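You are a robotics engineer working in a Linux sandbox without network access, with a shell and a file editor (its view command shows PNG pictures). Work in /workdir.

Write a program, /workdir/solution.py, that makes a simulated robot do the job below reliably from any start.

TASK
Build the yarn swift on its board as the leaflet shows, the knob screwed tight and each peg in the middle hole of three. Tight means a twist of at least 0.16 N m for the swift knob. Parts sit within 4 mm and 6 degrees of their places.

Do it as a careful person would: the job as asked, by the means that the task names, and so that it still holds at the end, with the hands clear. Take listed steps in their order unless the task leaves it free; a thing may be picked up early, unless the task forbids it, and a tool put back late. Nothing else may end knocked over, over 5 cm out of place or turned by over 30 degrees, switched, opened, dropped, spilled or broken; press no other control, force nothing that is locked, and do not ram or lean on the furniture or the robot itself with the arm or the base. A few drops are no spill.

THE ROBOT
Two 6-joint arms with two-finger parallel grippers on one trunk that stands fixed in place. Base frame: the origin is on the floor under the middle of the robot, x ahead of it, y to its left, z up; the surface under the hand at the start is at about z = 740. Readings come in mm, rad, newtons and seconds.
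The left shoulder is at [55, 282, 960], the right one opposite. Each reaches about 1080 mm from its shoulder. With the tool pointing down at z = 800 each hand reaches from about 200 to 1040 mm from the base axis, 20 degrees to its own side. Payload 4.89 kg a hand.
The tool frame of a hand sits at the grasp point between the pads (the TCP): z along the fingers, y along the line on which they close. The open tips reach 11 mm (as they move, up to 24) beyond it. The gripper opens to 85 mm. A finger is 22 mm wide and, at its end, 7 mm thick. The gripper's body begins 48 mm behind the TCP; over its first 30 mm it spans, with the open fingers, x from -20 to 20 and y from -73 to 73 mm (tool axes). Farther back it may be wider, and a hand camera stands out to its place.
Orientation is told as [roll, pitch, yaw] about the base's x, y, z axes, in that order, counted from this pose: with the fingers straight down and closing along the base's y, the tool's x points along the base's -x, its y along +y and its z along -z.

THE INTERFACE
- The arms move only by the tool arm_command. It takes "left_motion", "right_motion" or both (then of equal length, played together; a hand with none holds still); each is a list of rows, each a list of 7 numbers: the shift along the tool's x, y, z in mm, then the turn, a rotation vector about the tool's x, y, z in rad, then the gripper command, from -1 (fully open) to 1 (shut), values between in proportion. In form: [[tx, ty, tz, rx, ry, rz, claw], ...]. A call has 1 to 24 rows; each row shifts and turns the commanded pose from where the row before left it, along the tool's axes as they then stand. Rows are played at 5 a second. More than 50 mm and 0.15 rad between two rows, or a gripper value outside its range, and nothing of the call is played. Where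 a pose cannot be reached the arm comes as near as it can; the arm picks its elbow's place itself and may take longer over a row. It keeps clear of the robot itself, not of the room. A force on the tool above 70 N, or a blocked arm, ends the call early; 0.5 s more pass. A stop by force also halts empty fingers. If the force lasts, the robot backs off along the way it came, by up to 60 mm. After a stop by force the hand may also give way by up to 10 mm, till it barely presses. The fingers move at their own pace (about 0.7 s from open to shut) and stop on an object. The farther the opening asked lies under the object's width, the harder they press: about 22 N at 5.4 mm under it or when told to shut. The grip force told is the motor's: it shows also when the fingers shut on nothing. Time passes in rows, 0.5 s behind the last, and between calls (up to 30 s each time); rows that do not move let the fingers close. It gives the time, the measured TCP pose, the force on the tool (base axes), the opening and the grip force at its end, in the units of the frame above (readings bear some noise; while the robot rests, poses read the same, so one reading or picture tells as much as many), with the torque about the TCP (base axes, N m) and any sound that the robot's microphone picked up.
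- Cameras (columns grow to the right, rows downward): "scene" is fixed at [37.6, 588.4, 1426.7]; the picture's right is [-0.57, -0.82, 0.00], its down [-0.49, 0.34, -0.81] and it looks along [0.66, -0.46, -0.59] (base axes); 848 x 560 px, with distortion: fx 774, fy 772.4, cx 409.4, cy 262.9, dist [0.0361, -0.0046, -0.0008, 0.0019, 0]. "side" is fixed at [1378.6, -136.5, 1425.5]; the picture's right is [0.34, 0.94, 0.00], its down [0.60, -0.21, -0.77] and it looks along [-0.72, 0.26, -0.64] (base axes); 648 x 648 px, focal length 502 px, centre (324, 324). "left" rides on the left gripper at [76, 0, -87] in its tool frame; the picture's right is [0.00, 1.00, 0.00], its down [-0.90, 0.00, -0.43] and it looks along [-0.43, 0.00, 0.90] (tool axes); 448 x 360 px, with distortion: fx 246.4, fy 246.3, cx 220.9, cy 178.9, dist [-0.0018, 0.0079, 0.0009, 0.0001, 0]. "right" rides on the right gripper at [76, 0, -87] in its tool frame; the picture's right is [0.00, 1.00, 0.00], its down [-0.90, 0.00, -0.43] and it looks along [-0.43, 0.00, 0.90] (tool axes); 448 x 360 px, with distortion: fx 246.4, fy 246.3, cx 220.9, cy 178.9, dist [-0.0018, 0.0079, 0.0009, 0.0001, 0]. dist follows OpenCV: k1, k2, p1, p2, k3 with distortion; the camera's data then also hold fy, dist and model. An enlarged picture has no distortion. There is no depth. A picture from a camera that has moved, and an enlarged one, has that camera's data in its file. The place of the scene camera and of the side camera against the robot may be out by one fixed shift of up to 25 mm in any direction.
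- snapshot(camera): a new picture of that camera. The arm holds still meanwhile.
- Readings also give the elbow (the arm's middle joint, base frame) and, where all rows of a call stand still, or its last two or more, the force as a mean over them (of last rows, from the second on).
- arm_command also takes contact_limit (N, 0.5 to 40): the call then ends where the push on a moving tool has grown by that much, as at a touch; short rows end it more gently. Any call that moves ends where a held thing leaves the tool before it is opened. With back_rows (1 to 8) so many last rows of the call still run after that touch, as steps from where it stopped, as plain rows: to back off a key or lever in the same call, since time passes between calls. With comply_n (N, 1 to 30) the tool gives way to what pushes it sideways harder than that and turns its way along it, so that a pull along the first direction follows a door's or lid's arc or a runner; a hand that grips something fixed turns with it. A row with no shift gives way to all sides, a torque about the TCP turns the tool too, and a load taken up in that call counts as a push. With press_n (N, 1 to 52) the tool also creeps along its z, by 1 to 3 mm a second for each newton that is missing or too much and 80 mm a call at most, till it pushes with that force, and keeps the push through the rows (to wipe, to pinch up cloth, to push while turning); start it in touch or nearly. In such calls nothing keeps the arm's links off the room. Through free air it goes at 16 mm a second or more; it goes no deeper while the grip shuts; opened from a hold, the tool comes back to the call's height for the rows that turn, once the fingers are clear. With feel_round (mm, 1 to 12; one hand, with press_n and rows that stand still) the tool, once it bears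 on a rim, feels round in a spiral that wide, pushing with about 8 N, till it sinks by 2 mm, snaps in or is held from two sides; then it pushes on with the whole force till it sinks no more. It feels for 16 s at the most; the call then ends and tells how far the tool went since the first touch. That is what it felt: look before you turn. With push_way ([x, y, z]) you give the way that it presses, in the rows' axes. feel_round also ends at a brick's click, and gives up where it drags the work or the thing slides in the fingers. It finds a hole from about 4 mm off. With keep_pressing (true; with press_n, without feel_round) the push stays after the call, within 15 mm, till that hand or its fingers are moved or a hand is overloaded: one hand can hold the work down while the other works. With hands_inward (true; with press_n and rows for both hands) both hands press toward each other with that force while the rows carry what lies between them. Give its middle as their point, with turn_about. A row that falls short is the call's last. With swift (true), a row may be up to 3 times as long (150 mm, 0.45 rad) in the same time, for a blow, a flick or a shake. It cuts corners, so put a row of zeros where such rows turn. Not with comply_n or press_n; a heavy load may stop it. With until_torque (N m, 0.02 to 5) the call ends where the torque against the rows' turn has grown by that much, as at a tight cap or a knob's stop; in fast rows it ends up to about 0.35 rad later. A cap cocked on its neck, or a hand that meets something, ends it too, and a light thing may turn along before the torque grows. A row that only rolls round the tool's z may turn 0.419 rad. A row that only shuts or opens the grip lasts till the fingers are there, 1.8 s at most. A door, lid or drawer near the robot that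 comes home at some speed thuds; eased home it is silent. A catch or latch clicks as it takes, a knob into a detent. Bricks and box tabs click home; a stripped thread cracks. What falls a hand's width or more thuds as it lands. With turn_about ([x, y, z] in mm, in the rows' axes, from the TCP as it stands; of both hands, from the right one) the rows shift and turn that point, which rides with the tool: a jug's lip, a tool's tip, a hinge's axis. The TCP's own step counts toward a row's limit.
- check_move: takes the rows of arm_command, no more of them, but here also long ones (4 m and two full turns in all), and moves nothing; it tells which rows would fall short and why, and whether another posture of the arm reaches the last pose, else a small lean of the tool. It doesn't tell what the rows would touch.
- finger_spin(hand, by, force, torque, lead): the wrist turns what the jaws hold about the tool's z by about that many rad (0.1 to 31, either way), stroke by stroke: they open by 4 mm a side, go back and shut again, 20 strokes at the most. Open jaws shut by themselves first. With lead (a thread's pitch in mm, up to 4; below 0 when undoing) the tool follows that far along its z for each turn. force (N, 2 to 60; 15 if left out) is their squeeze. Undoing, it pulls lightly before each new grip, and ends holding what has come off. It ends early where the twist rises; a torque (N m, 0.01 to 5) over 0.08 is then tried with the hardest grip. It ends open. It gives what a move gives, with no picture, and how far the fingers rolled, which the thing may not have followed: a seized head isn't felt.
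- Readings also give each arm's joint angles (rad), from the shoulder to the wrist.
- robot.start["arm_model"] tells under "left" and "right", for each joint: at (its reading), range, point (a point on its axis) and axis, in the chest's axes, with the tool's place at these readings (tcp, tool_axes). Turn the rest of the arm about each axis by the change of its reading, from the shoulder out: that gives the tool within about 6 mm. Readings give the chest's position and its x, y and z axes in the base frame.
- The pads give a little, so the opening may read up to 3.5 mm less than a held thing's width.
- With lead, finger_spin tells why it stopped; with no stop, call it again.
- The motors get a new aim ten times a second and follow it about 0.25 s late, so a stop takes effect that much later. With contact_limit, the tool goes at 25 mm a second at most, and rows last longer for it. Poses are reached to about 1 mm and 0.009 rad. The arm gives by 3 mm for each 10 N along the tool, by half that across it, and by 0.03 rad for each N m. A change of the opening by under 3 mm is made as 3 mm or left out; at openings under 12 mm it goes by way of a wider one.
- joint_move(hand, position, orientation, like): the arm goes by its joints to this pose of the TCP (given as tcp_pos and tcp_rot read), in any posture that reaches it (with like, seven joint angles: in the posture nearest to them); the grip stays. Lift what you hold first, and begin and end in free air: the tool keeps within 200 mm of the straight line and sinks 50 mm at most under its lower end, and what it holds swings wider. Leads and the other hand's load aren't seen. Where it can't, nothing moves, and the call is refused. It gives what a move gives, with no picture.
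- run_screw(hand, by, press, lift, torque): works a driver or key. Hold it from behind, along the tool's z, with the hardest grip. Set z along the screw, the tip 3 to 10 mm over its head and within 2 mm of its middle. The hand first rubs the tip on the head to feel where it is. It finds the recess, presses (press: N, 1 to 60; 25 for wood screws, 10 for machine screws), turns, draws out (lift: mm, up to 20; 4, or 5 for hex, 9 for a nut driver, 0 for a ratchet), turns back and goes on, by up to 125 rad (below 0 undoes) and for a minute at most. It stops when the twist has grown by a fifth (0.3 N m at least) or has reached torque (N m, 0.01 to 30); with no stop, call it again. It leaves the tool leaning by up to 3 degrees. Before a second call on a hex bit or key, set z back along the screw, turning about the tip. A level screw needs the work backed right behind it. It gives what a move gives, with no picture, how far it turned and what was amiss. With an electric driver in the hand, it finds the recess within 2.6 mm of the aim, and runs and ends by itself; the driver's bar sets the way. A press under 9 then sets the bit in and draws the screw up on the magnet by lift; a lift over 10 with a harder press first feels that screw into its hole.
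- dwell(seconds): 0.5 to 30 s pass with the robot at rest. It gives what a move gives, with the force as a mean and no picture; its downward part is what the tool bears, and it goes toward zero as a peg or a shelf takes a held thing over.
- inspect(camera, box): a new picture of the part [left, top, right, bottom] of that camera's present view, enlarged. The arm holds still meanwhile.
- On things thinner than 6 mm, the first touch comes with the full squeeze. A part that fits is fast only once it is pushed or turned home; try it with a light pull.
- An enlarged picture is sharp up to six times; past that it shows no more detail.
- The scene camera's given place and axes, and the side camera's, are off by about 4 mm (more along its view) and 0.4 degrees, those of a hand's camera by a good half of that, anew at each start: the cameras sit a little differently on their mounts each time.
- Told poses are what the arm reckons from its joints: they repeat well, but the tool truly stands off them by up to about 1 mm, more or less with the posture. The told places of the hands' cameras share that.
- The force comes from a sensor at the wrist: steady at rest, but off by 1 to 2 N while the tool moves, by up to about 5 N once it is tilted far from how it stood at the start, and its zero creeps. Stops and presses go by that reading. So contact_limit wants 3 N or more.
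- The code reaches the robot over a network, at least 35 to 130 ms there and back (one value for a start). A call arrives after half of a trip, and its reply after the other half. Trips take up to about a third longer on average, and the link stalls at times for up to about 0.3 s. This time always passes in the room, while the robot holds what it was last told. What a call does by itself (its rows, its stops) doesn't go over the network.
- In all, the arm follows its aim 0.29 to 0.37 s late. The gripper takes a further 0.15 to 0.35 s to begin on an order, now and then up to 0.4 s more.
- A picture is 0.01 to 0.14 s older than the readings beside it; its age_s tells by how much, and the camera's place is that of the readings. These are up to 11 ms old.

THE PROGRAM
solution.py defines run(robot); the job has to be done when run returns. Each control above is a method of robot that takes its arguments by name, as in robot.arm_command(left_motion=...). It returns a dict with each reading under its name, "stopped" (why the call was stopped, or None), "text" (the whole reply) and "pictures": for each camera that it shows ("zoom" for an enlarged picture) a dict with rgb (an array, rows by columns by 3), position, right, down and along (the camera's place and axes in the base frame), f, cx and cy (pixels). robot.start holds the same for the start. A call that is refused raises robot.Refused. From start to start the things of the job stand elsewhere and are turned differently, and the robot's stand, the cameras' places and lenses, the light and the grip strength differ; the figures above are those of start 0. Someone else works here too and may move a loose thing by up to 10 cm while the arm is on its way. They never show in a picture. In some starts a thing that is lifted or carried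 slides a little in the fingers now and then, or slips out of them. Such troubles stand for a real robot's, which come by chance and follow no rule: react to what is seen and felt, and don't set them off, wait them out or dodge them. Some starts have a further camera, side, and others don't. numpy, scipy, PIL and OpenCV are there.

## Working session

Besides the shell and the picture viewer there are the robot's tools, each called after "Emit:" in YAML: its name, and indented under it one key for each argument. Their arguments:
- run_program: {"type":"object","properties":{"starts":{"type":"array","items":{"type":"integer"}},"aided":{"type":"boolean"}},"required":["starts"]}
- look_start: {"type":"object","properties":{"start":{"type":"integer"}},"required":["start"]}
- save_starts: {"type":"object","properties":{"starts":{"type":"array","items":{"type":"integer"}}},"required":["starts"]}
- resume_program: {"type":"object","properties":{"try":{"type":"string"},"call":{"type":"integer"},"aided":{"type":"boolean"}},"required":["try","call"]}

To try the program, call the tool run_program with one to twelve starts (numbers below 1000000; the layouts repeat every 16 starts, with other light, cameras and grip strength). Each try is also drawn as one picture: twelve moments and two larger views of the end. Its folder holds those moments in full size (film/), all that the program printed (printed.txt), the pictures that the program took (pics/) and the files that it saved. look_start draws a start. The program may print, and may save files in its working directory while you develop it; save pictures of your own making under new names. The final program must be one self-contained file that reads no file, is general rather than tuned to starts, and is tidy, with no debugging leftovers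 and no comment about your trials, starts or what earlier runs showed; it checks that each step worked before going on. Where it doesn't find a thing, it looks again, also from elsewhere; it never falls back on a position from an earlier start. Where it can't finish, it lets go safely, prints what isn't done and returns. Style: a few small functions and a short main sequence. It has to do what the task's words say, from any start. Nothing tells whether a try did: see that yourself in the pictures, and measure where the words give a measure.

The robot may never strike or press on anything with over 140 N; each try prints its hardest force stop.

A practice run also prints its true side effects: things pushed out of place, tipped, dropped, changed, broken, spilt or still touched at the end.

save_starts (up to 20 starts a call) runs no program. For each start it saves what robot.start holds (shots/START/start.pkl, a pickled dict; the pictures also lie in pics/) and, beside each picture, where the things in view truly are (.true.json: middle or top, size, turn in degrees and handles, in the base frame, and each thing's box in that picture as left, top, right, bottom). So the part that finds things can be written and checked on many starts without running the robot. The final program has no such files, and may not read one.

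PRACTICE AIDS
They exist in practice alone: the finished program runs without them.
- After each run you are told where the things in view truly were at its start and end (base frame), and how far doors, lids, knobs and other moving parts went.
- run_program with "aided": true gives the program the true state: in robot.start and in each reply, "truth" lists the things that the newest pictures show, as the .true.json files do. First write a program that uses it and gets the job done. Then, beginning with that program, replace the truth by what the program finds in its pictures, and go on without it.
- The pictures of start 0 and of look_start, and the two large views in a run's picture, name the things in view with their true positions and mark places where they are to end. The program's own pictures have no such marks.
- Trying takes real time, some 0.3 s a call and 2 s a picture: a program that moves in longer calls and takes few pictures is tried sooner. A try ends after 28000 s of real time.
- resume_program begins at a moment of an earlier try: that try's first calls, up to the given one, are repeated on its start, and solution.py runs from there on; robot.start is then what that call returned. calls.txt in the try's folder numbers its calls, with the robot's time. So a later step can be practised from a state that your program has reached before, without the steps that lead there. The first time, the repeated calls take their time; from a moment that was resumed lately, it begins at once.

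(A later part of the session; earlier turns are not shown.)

View /workdir/runs/030_start3025/film.png

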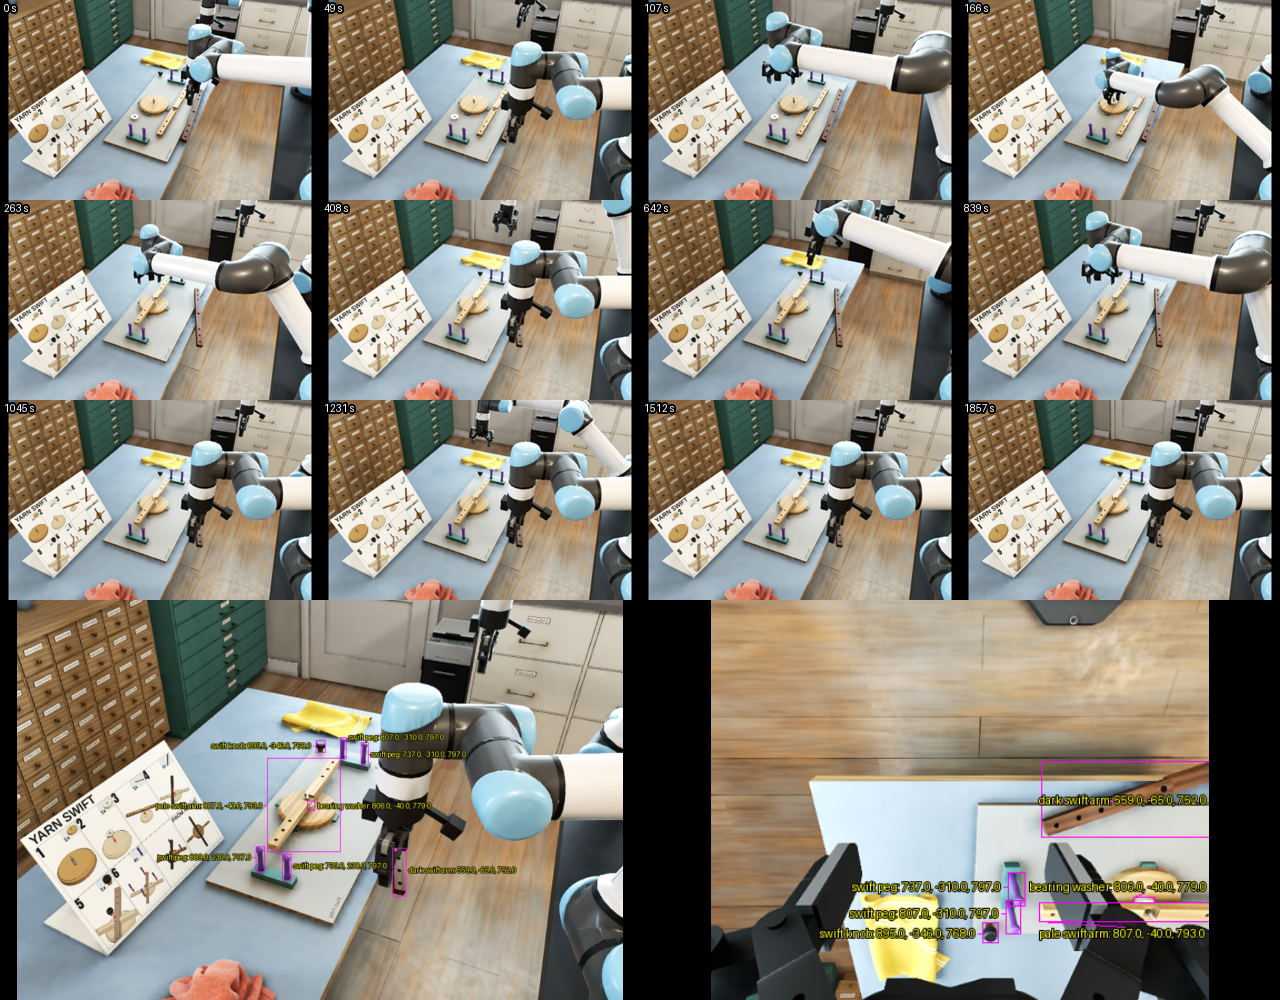

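Emit:
run_program:
  starts: [3025,209]
  aided: true

```text
start 3025: the program ran to its end; ended at 225 s after 123 calls; force stops 0; side effects: none; picture: runs/031_start3025/film.png
truly, at the start (base frame, mm): bearing washer middle [856.0, 93.0, 757.0], turned -56.0 degrees; pale swift arm middle [685.0, -40.0, 761.0], turned -90.0 degrees; dark swift arm middle [585.0, -60.0, 760.0], turned 95.0 degrees; swift peg middle [735.0, 230.0, 797.0], turned -90.0 degrees; swift peg middle [805.0, 230.0, 797.0], turned -90.0 degrees; swift peg middle [735.0, -310.0, 797.0], turned -90.0 degrees; swift peg middle [805.0, -310.0, 797.0], turned -90.0 degrees; swift knob middle [894.0, -345.0, 768.0], turned -118.0 degrees; swift board middle [755.0, -40.0, 755.0], turned -90.0 degrees; swift base middle [805.0, -40.0, 783.0], turned -90.0 degrees
truly, at the end (base frame, mm): bearing washer middle [804.0, -40.0, 779.0], turned -114.0 degrees; pale swift arm middle [805.0, -40.0, 793.0], turned -90.0 degrees; dark swift arm middle [804.0, -40.0, 793.0], turned -1.0 degrees; swift peg middle [735.0, 230.0, 797.0], turned -90.0 degrees; swift peg middle [805.0, 230.0, 797.0], turned -90.0 degrees; swift peg middle [735.0, -310.0, 797.0], turned -90.0 degrees; swift peg middle [805.0, -310.0, 797.0], turned -90.0 degrees; swift knob middle [894.0, -345.0, 768.0], turned -118.0 degrees; swift base middle [805.0, -40.0, 783.0], turned -90.0 degrees; swift board middle [755.0, -40.0, 755.0], turned -90.0 degrees
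clock 225 real 309 pics 54

start 209: the program ran to its end; ended at 266 s after 143 calls; force stops 0; side effects: none; picture: runs/031_start209/film.png
truly, at the start (base frame, mm): bearing washer middle [856.0, 93.0, 757.0], turned -56.0 degrees; pale swift arm middle [685.0, -40.0, 761.0], turned -90.0 degrees; dark swift arm middle [585.0, -60.0, 760.0], turned 95.0 degrees; swift peg middle [735.0, 230.0, 797.0], turned -90.0 degrees; swift peg middle [805.0, 230.0, 797.0], turned -90.0 degrees; swift peg middle [735.0, -310.0, 797.0], turned -90.0 degrees; swift peg middle [805.0, -310.0, 797.0], turned -90.0 degrees; swift knob middle [894.0, -345.0, 768.0], turned -118.0 degrees; swift board middle [755.0, -40.0, 755.0], turned -90.0 degrees; swift base middle [805.0, -40.0, 783.0], turned -90.0 degrees
truly, at the end (base frame, mm): bearing washer middle [806.0, -40.0, 779.0], turned -24.0 degrees; pale swift arm middle [806.0, -40.0, 793.0], turned -91.0 degrees; dark swift arm middle [806.0, -40.0, 793.0], turned -1.0 degrees; swift peg middle [735.0, 230.0, 797.0], turned -90.0 degrees; swift peg middle [805.0, 230.0, 797.0], turned -90.0 degrees; swift peg middle [735.0, -310.0, 797.0], turned -90.0 degrees; swift peg middle [805.0, -310.0, 797.0], turned -90.0 degrees; swift knob middle [894.0, -345.0, 768.0], turned -118.0 degrees; swift base middle [806.0, -40.0, 783.0], turned -90.0 degrees; swift board middle [755.0, -40.0, 755.0], turned -90.0 degrees
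Mishap: the board is not seen.
clock 266 real 355 pics 70
```

```bash
cd /workdir; ls; ls runs/030_start3025 runs/031_start3025; cat runs/030_start3025/printed.txt; wc -l src/*; cat runs/030_start3025/calls.txt | sed -n 1,140p | cut -c1-170
```

```text
__pycache__
chaos.sh
dev
final.py
mk.sh
mont.py
pics
runs
shots
solution.py
src
start0
summ.py
v
runs/030_start3025:
calls.txt
film
film.png
pics
printed.txt
solution.py

runs/031_start3025:
bench_123.pkl
bench_44.pkl
bench_63.pkl
bench_80.pkl
calls.txt
film
film.png
fits.pkl
log.txt
pics
printed.txt
solution.py
surveys.pkl
Mishap: the jaws missed the dark arm.
Mishap: no dark arm is seen.
Mishap: no dark arm is seen.
Mishap: no dark arm is seen.
Mishap: no dark arm is seen.
Mishap: no dark arm is seen.
Mishap: no dark arm is seen.
Mishap: no dark arm is seen.
Not done: dark arm, knob, peg, peg, peg, peg
   76 src/a_head.py
  143 src/b_shapes.py
  159 src/c_vision.py
  139 src/d_hand.py
  291 src/e_bench.py
  188 src/f_find.py
  328 src/g_steps.py
 1324 total
1 0.2 s inspect
2 0.4 s inspect
3 3.6 s arm_command
4 6.6 s arm_command
5 7.8 s arm_command
6 7.9 s inspect
7 13.2 s arm_command
8 18.4 s arm_command
9 18.5 s inspect
10 22.7 s arm_command
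11 23.8 s arm_command
12 23.9 s inspect
13 24.5 s inspect
14 24.7 s inspect
15 29.3 s inspect
16 36.8 s inspect
17 42.8 s inspect
18 46.9 s inspect
19 49.1 s inspect
20 50.1 s inspect
21 51.2 s inspect
22 56.8 s inspect
23 57.9 s inspect
24 58.0 s inspect
25 58.3 s inspect
26 58.6 s inspect
27 59.3 s inspect
28 60.5 s inspect
29 61.2 s inspect
30 65.6 s arm_command
31 66.7 s arm_command
32 66.8 s inspect
33 69.3 s inspect
34 71.9 s inspect
35 72.4 s inspect
36 73.0 s inspect
37 74.0 s inspect
38 74.8 s inspect
39 75.0 s inspect
40 78.6 s arm_command
41 79.7 s arm_command
42 79.8 s inspect
43 81.6 s inspect
44 83.0 s inspect
45 84.0 s inspect
46 85.1 s inspect
47 86.4 s inspect
48 87.0 s inspect
49 87.3 s inspect
50 88.0 s inspect
51 92.1 s arm_command
52 97.3 s arm_command
53 98.5 s arm_command
54 98.6 s inspect
55 99.8 s inspect
56 100.1 s inspect
57 100.9 s inspect
58 106.9 s arm_command
59 108.0 s arm_command
60 108.1 s inspect
61 111.0 s inspect
62 112.2 s inspect
63 113.8 s inspect
64 115.1 s inspect
65 119.7 s arm_command
66 123.9 s arm_command
67 125.0 s arm_command
68 125.1 s inspect
69 126.8 s inspect
70 135.0 s arm_command
71 139.2 s arm_command
72 144.6 s arm_command
73 144.7 s inspect
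74 145.8 s arm_command
75 148.2 s arm_command
76 149.7 s arm_command
77 151.6 s arm_command
78 156.8 s arm_command
79 156.9 s inspect
80 158.3 s arm_command
81 158.4 s inspect
82 163.8 s arm_command
83 163.9 s inspect
84 165.5 s arm_command
85 166.9 s arm_command
86 167.0 s inspect
87 170.3 s arm_command
88 175.9 s arm_command
89 181.0 s arm_command
90 181.1 s inspect
91 182.3 s arm_command
92 184.5 s arm_command
93 186.0 s arm_command
94 187.9 s arm_command
95 191.9 s arm_command
96 192.0 s inspect
97 193.5 s arm_command
98 193.6 s inspect
99 198.0 s arm_command
100 198.1 s inspect
101 199.9 s arm_command
102 201.3 s arm_command
103 201.4 s inspect
104 204.0 s arm_command
105 207.2 s arm_command
106 207.3 s inspect
107 208.5 s arm_command
108 210.7 s arm_command
109 212.6 s arm_command
110 214.8 s arm_command
111 215.9 s arm_command
112 217.0 s arm_command
113 218.1 s arm_command
114 219.4 s arm_command
115 224.2 s arm_command
116 229.4 s arm_command
117 231.2 s arm_command
118 231.3 s inspect
119 233.7 s inspect
120 236.8 s inspect
121 238.2 s inspect
122 239.0 s inspect
123 239.4 s inspect
124 240.0 s inspect
125 240.3 s inspect
126 240.6 s inspect
127 241.9 s inspect
128 242.6 s inspect
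129 243.4 s inspect
130 248.5 s arm_command
131 249.6 s arm_command
132 249.7 s inspect
133 251.9 s inspect
134 252.4 s inspect
135 253.0 s inspect
136 254.4 s inspect
137 257.4 s inspect
138 258.6 s inspect
139 259.7 s inspect
140 260.7 s inspect
```

```bash
cd /workdir; cat src/a_head.py src/b_shapes.py src/c_vision.py
```

```text
"""Build the yarn swift: washer, pale arm, dark arm, knob, four pegs.

Each part is found by fitting its shape to the hand cameras' pictures, looked at again before
it is gripped and while it is held, and checked once it is in place.
Lengths are in mm, angles in degrees; a pose is a 4 x 4 matrix in the base frame.
"""
import collections
import contextlib
import functools
import itertools

import cv2
import numpy as np
from scipy.spatial import ConvexHull
from scipy.spatial.transform import Rotation

X, Y, Z = np.eye(3)


class Trouble(Exception):
    """A step went wrong in a way that a fresh look and another try may mend."""


# ---------------------------------------------------------------- poses

def unit(v):
    return v / np.maximum(np.linalg.norm(v, axis=-1, keepdims=True), 1e-9)


def frame(rotation=np.eye(3), position=(0, 0, 0)):
    pose = np.eye(4)
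    pose[:3, :3], pose[:3, 3] = rotation, position
    return pose


def shift(x=0, y=0, z=0):
    return frame(position=(x, y, z))


def turn(axis, degrees):
    return frame(Rotation.from_rotvec(np.radians(degrees) * np.asarray(axis)).as_matrix())


def inverse(pose):
    return frame(pose[:3, :3].T, -pose[:3, :3].T @ pose[:3, 3])


def carry(pose, points):
    return (np.reshape(points, (-1, 3)) @ pose[:3, :3].T + pose[:3, 3]).reshape(np.shape(points))


def angle(a, b):
    return np.degrees(np.arccos(np.clip(unit(a) @ unit(b), -1, 1)))


def distance(a, b):
    return np.linalg.norm(a[:3, 3] - b[:3, 3])


def heading_of(pose):
    return np.degrees(np.arctan2(pose[1, 0], pose[0, 0]))


def swing(a, b):
    """The least turn that takes direction a to direction b."""
    return turn(unit(np.cross(a, b) + 1e-7 * X), angle(a, b))


def moved_onto(pose, like, axis):
    """The place of pose and one of its axes, turned about that axis to be as near to like as it can."""
    return frame((swing(like[:3, axis], pose[:3, axis]) @ like)[:3, :3], pose[:3, 3])


def spin_of(pose):
    return Rotation.from_matrix(pose[:3, :3]).as_rotvec()


# ---------------------------------------------------------------- shapes

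class Solid:
    """A convex piece of one tint, or a hole's mouth: its faces, and points along its edges."""

    def __init__(self, corners, tint, hollow=False):
        self.corners, self.tint, self.hollow = np.array(corners, float), tint, hollow
        self.middle = self.corners.mean(0)
        self.radius = np.linalg.norm(self.corners - self.middle, axis=1).max()
        hull = ConvexHull(self.corners)
        self.faces = np.unique(hull.equations.round(3), axis=0)
        edges = []
        for i, k in itertools.product(range(len(hull.simplices)), range(3)):
            j = hull.neighbors[i, k]
            one, other = hull.equations[[i, j], :3]
            if j > i and one @ other < 0.99999:
                a, b = self.corners[np.delete(hull.simplices[i], k)]
                count = round(np.linalg.norm(b - a) / 1.5 + 0.2)
                edges += [(a + (b - a) * (n + 0.5) / count, unit(b - a), one, other) for n in range(count)]
        self.points, self.tangents, *self.sides = np.array(edges).transpose(1, 0, 2)

    def outline(self, eye):
        """Points of the silhouette seen from eye, and the way off the material at each."""
        rays = self.points - eye
        one, other = ((rays * side).sum(1) < 0 for side in self.sides)
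        on = one != other
        out = unit(np.cross(self.tangents[on], rays[on]))
        out *= np.sign((out * (self.points[on] - self.middle)).sum(1, keepdims=True))
        return self.points[on], -out if self.hollow else out

    def touches(self, points):
        return (points @ self.faces[:, :3].T + self.faces[:, 3]).max(1) < (-np.inf if self.hollow else 0.1)

    def hides(self, eye, points, margin=0.0):
        """Which points lie behind this piece, grown by margin, as seen from eye."""
        rays, centre = unit(points - eye), self.middle - eye
        near = (centre @ centre - (rays @ centre) ** 2 < self.radius ** 2) & (not self.hollow)
        rate = rays[near] @ self.faces[:, :3].T
        depth = (margin - self.faces @ [*eye, 1]) / np.where(abs(rate) < 1e-9, 1e-9, rate)
        enter = np.where(rate < 0, depth, 0).max(1)
        leave = np.where(rate >= 0, depth, np.inf).min(1)
        near[near] = (enter < leave) & (enter < np.linalg.norm(points[near] - eye, axis=1) - 1)
        return near


def block(xs, ys, zs, tint=None):
    return Solid(list(itertools.product(xs, ys, zs)), tint)


def turned(profile, tint=None, sides=24, x=0, hollow=False):
    """A round piece about z, from (radius, height) pairs."""
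    around = np.arange(sides) * 2 * np.pi / sides
    return Solid([(x + r * np.cos(a), r * np.sin(a), z) for r, z in profile for a in around], tint, hollow)


def bore(radius, z, tint, x=0):
    return turned([(radius, z - 0.02), (radius, z + 0.02)], tint, 20, x, hollow=True)


ARM_END = 210 * X


def swift_arm(tint, notch_up):
    middle = (-9, 0) if notch_up else (0, 9)
    bars = [block((14.2 * s, 210 * s), (-14, 14), (-9, 9), tint) for s in (1, -1)]
    holes = [bore(4.3, 8, tint, s * x) for x in (110, 150, 190) for s in (1, -1)]
    return [*bars, block((-14.2, 14.2), (-14, 14), middle, tint), bore(5.4, middle[1] - 1, tint), *holes]


def pad(side):
    corner = [(7 + 4 * np.cos(a), 7 + 4 * np.sin(a)) for a in np.linspace(0, np.pi / 2, 4)]
    rim = [(s * x, z) for x, z in [*corner, (11, -26.5)] for s in (1, -1)]
    return Solid([(x, side * y, z) for x, z in rim for y in (42.6, 44.1)], 'black')


# The loose parts, about their middles, standing as they do in the finished swift.
WASHER = [turned([(20, -5), (20, 5)], 'white', 48), bore(5.3, 4, 'white')]
PALE_ARM = swift_arm('pale', notch_up=True)
DARK_ARM = swift_arm('dark', notch_up=False)
KNOB = [turned([(9, -2), (15.4, 0), (15.8, 13), (13, 16)], 'black', 32),
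        turned([(8.7, -16), (8.7, -2)], 'pale'), bore(3, -16, 'pale')]
PEG = [turned([(6.4, 30), (9, 34.7), (9, 39.2), (7.8, 41.5), (4, 43.5)], 'purple'),
       turned([(6.75, -25), (6.3, 32)], 'purple'),
       turned([(8, -27.5), (8, -21), (6.7, -19)], 'purple'),
       turned([(3, -43.7), (4, -42.7), (4, -26)], 'pale', 16)]

# The base and its board, about the foot of the spindle's axis, x away from the robot.
BASE = [turned([(79.85, 0), (79.85, 15.4), (74, 22)], 'pale', 96),
        turned([(5, 22), (5, 50)]), turned([(3, 50), (3, 63)])]
FIXTURES = [piece for s in (1, -1) for piece in (block((-89, 19), (256 * s, 284 * s), (0, 18), 'teal'),
                                                 block((82 * s, 90 * s), (-13, 13), (0, 8), 'teal'),
                                                 block((-13, 13), (82 * s, 90 * s), (0, 8), 'teal'))]
BOARD_THICKNESS = 12
SLAB = [block((-215, 115), (-340, 340), (-BOARD_THICKNESS, 0))]
LEAFLET_ROOM = [block((x, 500), (y, 600), (0, z)) for x, y, z in ((160, 50, 60), (185, 50, 140), (235, -10, 270))]

PADS = [pad(1), pad(-1)]


def tip_length(opening):
    """How far the fingertips reach beyond the TCP."""
    return np.sqrt(57 ** 2 - (opening / 2 - 6) ** 2) - 32.7


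@functools.lru_cache
def gripper(opening):
    """The hand in its tool frame, as boxes and as a cloud of points."""
    half, tip = opening / 2, tip_length(opening)
    boxes = [((-21, 21), (-74, 74), (-78, -47)), ((-42, 42), (-66, 66), (-170, -78)),
             ((42, 100), (-26, 26), (-125, -74))]
    for s in (1, -1):
        boxes += [((-7, 7), (s * half, s * (half + 7.5)), (tip - 3, tip)),
                  ((-11, 11), (s * half, s * (half + 7.5)), (tip - 38, tip - 2)),
                  ((-11, 11), (s * (half + 7), s * (half + 14)), (tip - 38, tip - 13)),
                  ((-20, 20), (s * (half + 1), s * (half + 30)), (-48, tip - 36))]
    cloud = [point for box in boxes
             for point in itertools.product(*(np.linspace(a, b, int(abs(b - a) / 9) + 2) for a, b in box))]
    return [block(*box) for box in boxes[:1] + boxes[3:]], np.array(cloud)


class Relief:
    """The height of the bench at every spot, in cells of 2 mm, with each thing widened by margin."""

    def __init__(self, things, table, margin=2):
        heights = np.full((900, 700), table, np.float32)
        pieces = [carry(pose, solid.corners) for solids, pose in things for solid in solids if not solid.hollow]
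        for corners in sorted(pieces, key=lambda corners: corners[:, 2].max()):
            cv2.fillConvexPoly(heights, cv2.convexHull(self.cells(corners)), float(corners[:, 2].max()))
        self.heights = cv2.dilate(heights, cv2.getStructuringElement(cv2.MORPH_ELLIPSE, (margin + 1, margin + 1)))

    @staticmethod
    def cells(points):
        return np.clip(np.rint(points[:, :2] / 2) + (0, 450), 0, (699, 899)).astype(np.int32)

    def under(self, points):
        """The points of the surface straight below these."""
        column, row = self.cells(points).T
        return np.column_stack([points[:, :2], self.heights[row, column]])

    def headroom(self, points):
        return (points - self.under(points))[:, 2].min()


# ---------------------------------------------------------------- seeing

HUES = {'pale': (68, 24), 'dark': (34, 20), 'purple': (-58, 35), 'teal': (178, 25)}


def likeness(rgb, tint):
    """How much each colour looks like the tint, from 0 to 1, in light or in shade."""
    light = rgb.mean(-1)
    red, green, blue = np.moveaxis(np.log(rgb + 6), -1, 0)
    chroma = red - green + 1j * (green - blue)
    vivid = np.clip((abs(chroma) - 0.1) / 0.18, 0, 1)
    if tint == 'white':
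        return light / 255 * (1 - vivid)
    if tint == 'black':
        return np.clip(1.2 - light / 130, 0, 1) * np.clip(1.6 - 2 * abs(chroma), 0, 1)
    hue, spread = HUES[tint]
    off_hue = (np.angle(chroma, deg=True) - hue + 180) % 360 - 180
    return vivid * np.exp(-(off_hue / spread) ** 2)


class View:
    """An undistorted picture with its camera's pose and the things known to stand in the way."""

    def __init__(self, picture, camera, screens=()):
        self.rgb = cv2.GaussianBlur(picture['rgb'].astype(np.float32), (0, 0), 0.8)
        self.focal, self.centre = picture['f'], np.array([picture['cx'], picture['cy']])
        self.camera, self.eye, self.screens = camera, camera[:3, 3], list(screens)

    def pixels(self, points):
        local = carry(inverse(self.camera), points)
        return (self.centre + self.focal * local[..., :2] / np.maximum(local[..., 2:], 1)).astype(np.float32)

    def read(self, image, points):
        at = self.pixels(points)
        return cv2.remap(image, at[..., 0], at[..., 1], cv2.INTER_LINEAR, borderMode=cv2.BORDER_REPLICATE)

    def grain(self, points):
        """The size of a pixel at these points."""
        return (points - self.eye) @ self.camera[:3, 2] / self.focal

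    def shows(self, points, shape=None):
        """Which of these points of a shape are in the picture and not behind another thing."""
        at = self.pixels(points)
        seen = ((at > 3) & (at < np.array(self.rgb.shape[1::-1]) - 4)).all(1)
        for solids, pose in self.screens:
            eye, local = carry(inverse(pose), self.eye), carry(inverse(pose), points)
            for solid in solids if solids is not shape else []:
                seen[seen] = ~solid.hides(eye, local[seen])
        return seen


def outline(solids, pose, eye, shows=None):
    """The shape's edges as seen from eye: points, ways off the material, tints, and weights.

    The weights give small pieces and holes a fair say beside long edges.
    """
    eye = carry(inverse(pose), eye)
    tinted = [solid for solid in solids if solid.tint]
    points, outs = zip(*(solid.outline(eye) for solid in tinted))
    owner = np.repeat(np.arange(len(tinted)), [len(line) for line in points])
    points, outs = np.vstack(points), np.vstack(outs)
    keep = shows(carry(pose, points), solids) if shows else np.ones(len(points), bool)
    holes = np.array([solid.hollow for solid in tinted])[owner]
    for solid in solids:
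        test = keep & np.array([other is not solid for other in tinted])[owner]
        seam = solid.touches(points[test]) & ~holes[test]
        keep[test] = ~seam & ~solid.hides(eye, points[test] + 0.3 * outs[test], -0.7)
    owner = owner[keep]
    weights = 1 / np.sqrt(np.bincount(owner)[owner] + 10)
    tints = np.array([solid.tint for solid in tinted])[owner]
    return carry(pose, points[keep]), outs[keep] @ pose[:3, :3].T, tints, weights


def edges(view, points, outs, tints, reach):
    """How far off each outline point the picture's edge lies, and how clear it is (0 to 1)."""
    grain = view.grain(points)
    step = np.maximum(grain * 0.7, reach / 14)
    ticks = np.arange(-20, 21)
    colours = view.read(view.rgb, points[:, None] + (step[:, None] * ticks)[..., None] * outs[:, None])
    like = np.zeros(colours.shape[:2])
    for tint in set(tints):
        like[tints == tint] = likeness(colours[tints == tint], tint)
    jump = np.linalg.norm(colours[:, 5:-3] - colours[:, 3:-5], axis=2)
    contrast = np.linalg.norm(colours[:, 7:-1] - colours[:, 1:-7], axis=2) / (colours[:, 4:-4].mean(2) + 25)
    clear = np.tanh(contrast / 0.25) * np.sqrt(like[:, :-8] * (1 - 0.8 * like[:, 8:]))
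    peak = (jump[:, 1:-1] >= jump[:, :-2]) & (jump[:, 1:-1] > jump[:, 2:])
    offset = step[:, None] * ticks[5:-5]
    near = np.exp(-(offset / np.maximum(reach, 2 * grain)[:, None]) ** 2)
    best = (peak * (clear * np.sqrt(jump))[:, 1:-1] * near).argmax(1)
    row = np.arange(len(points))
    before, top, after = (jump[row, best + n] for n in range(3))
    fine = np.clip((after - before) / (2 * np.maximum(2 * top - before - after, 1e-6)), -1, 1)
    return offset[row, best] + fine * step, clear[row, best + 1] * peak[row, best]


def fit(solids, pose, view, reach=5.0, slack=(5, 5, 5, 6, 6, 6), axes=np.eye(3)):
    """Pull the shape onto the picture's edges. Gives its pose and the share of its outline found.

    slack is how far it may be from the pose given, along and about axes.
    """
    to_axes = np.kron(np.eye(2), axes.T)
    stiffness = to_axes.T / np.array([*slack[:3], *np.radians(slack[3:])]) ** 2 @ to_axes
    moved = np.zeros(6)
    for reach in np.geomspace(reach, 0.7, 7):
        points, outs, tints, weights = outline(solids, pose, view.eye, view.shows)
        if len(points) < 20:
            return pose, 0.0
        gap, clear = edges(view, points, outs, tints, reach)
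        lever, grain = np.hstack([outs, np.cross(points - pose[:3, 3], outs)]), view.grain(points)
        noise, change = 0.2 * reach + 0.7 * grain, np.zeros(6)
        for width in (4, 2, 1, 1):
            trust = 2.5 * weights * clear / (1 + ((gap - lever @ change) / (width * noise)) ** 2) ** 2 / noise ** 2
            change = np.linalg.solve(lever.T * trust @ lever + stiffness, lever.T @ (trust * gap) - stiffness @ moved)
        moved += change
        pose = frame(Rotation.from_rotvec(change[3:]).as_matrix() @ pose[:3, :3], pose[:3, 3] + change[:3])
    found = np.clip(clear / 0.3, 0, 1) * (abs(gap - lever @ change) < 0.35 + grain)
    return pose, np.average(found, weights=weights / grain)


def best_fit(solids, guesses, view, enough=0.93, **how):
    best = None, -1.0
    for guess in guesses:
        best = max(best, fit(solids, guess, view, **how), key=lambda result: result[1])
        if best[1] >= enough:
            break
    return best


def search(solids, rests, ground, view):
    """Where the picture's colours suggest the shape, as (score, pose) pairs.

    rests are the poses in which it can lie on the origin; ground holds the points that it may lie on.
    """
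    maps = {solid.tint: likeness(view.rgb, solid.tint) for solid in solids if solid.tint}
    inked = cv2.dilate(maps[solids[0].tint], np.ones((7, 7))) > 0.3
    ground = ground[view.shows(ground + rests[0][:3, 3])]
    ground = ground[inked[tuple(view.pixels(ground + rests[0][:3, 3]).astype(int).T[::-1])]]
    patch_size = max(120, 4 * solids[0].radius)
    patches, patch_of = np.unique(ground[:, :2] // patch_size, axis=0, return_inverse=True)
    results = []
    for patch, rest in itertools.product(range(len(patches)), rests):
        spots = ground[patch_of.ravel() == patch]
        middle = spots.mean(0)
        points, outs, tints, weights = outline(solids, shift(*middle) @ rest, view.eye)
        for count in (16, 110):
            picks = np.searchsorted(weights.cumsum(), (np.arange(count) + 0.5) / count * weights.sum())
            score = np.zeros(len(spots))
            for tint in set(tints[picks]):
                pick = picks[tints[picks] == tint]
                probes = (spots - middle)[:, None] + points[pick]
                inner, outer = (view.read(maps[tint], probes + way * outs[pick]) for way in (-3.5, 3.5))
                score += (inner - outer).sum(1) / count
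            order = np.argsort(-score)[:250]
            spots, score = spots[order], score[order]
        apart = np.flatnonzero(np.linalg.norm(spots - spots[0], axis=1) > 30)
        results += [(score[n], shift(*spots[n]) @ rest) for n in [0, *apart[:1]]]
    return results
```

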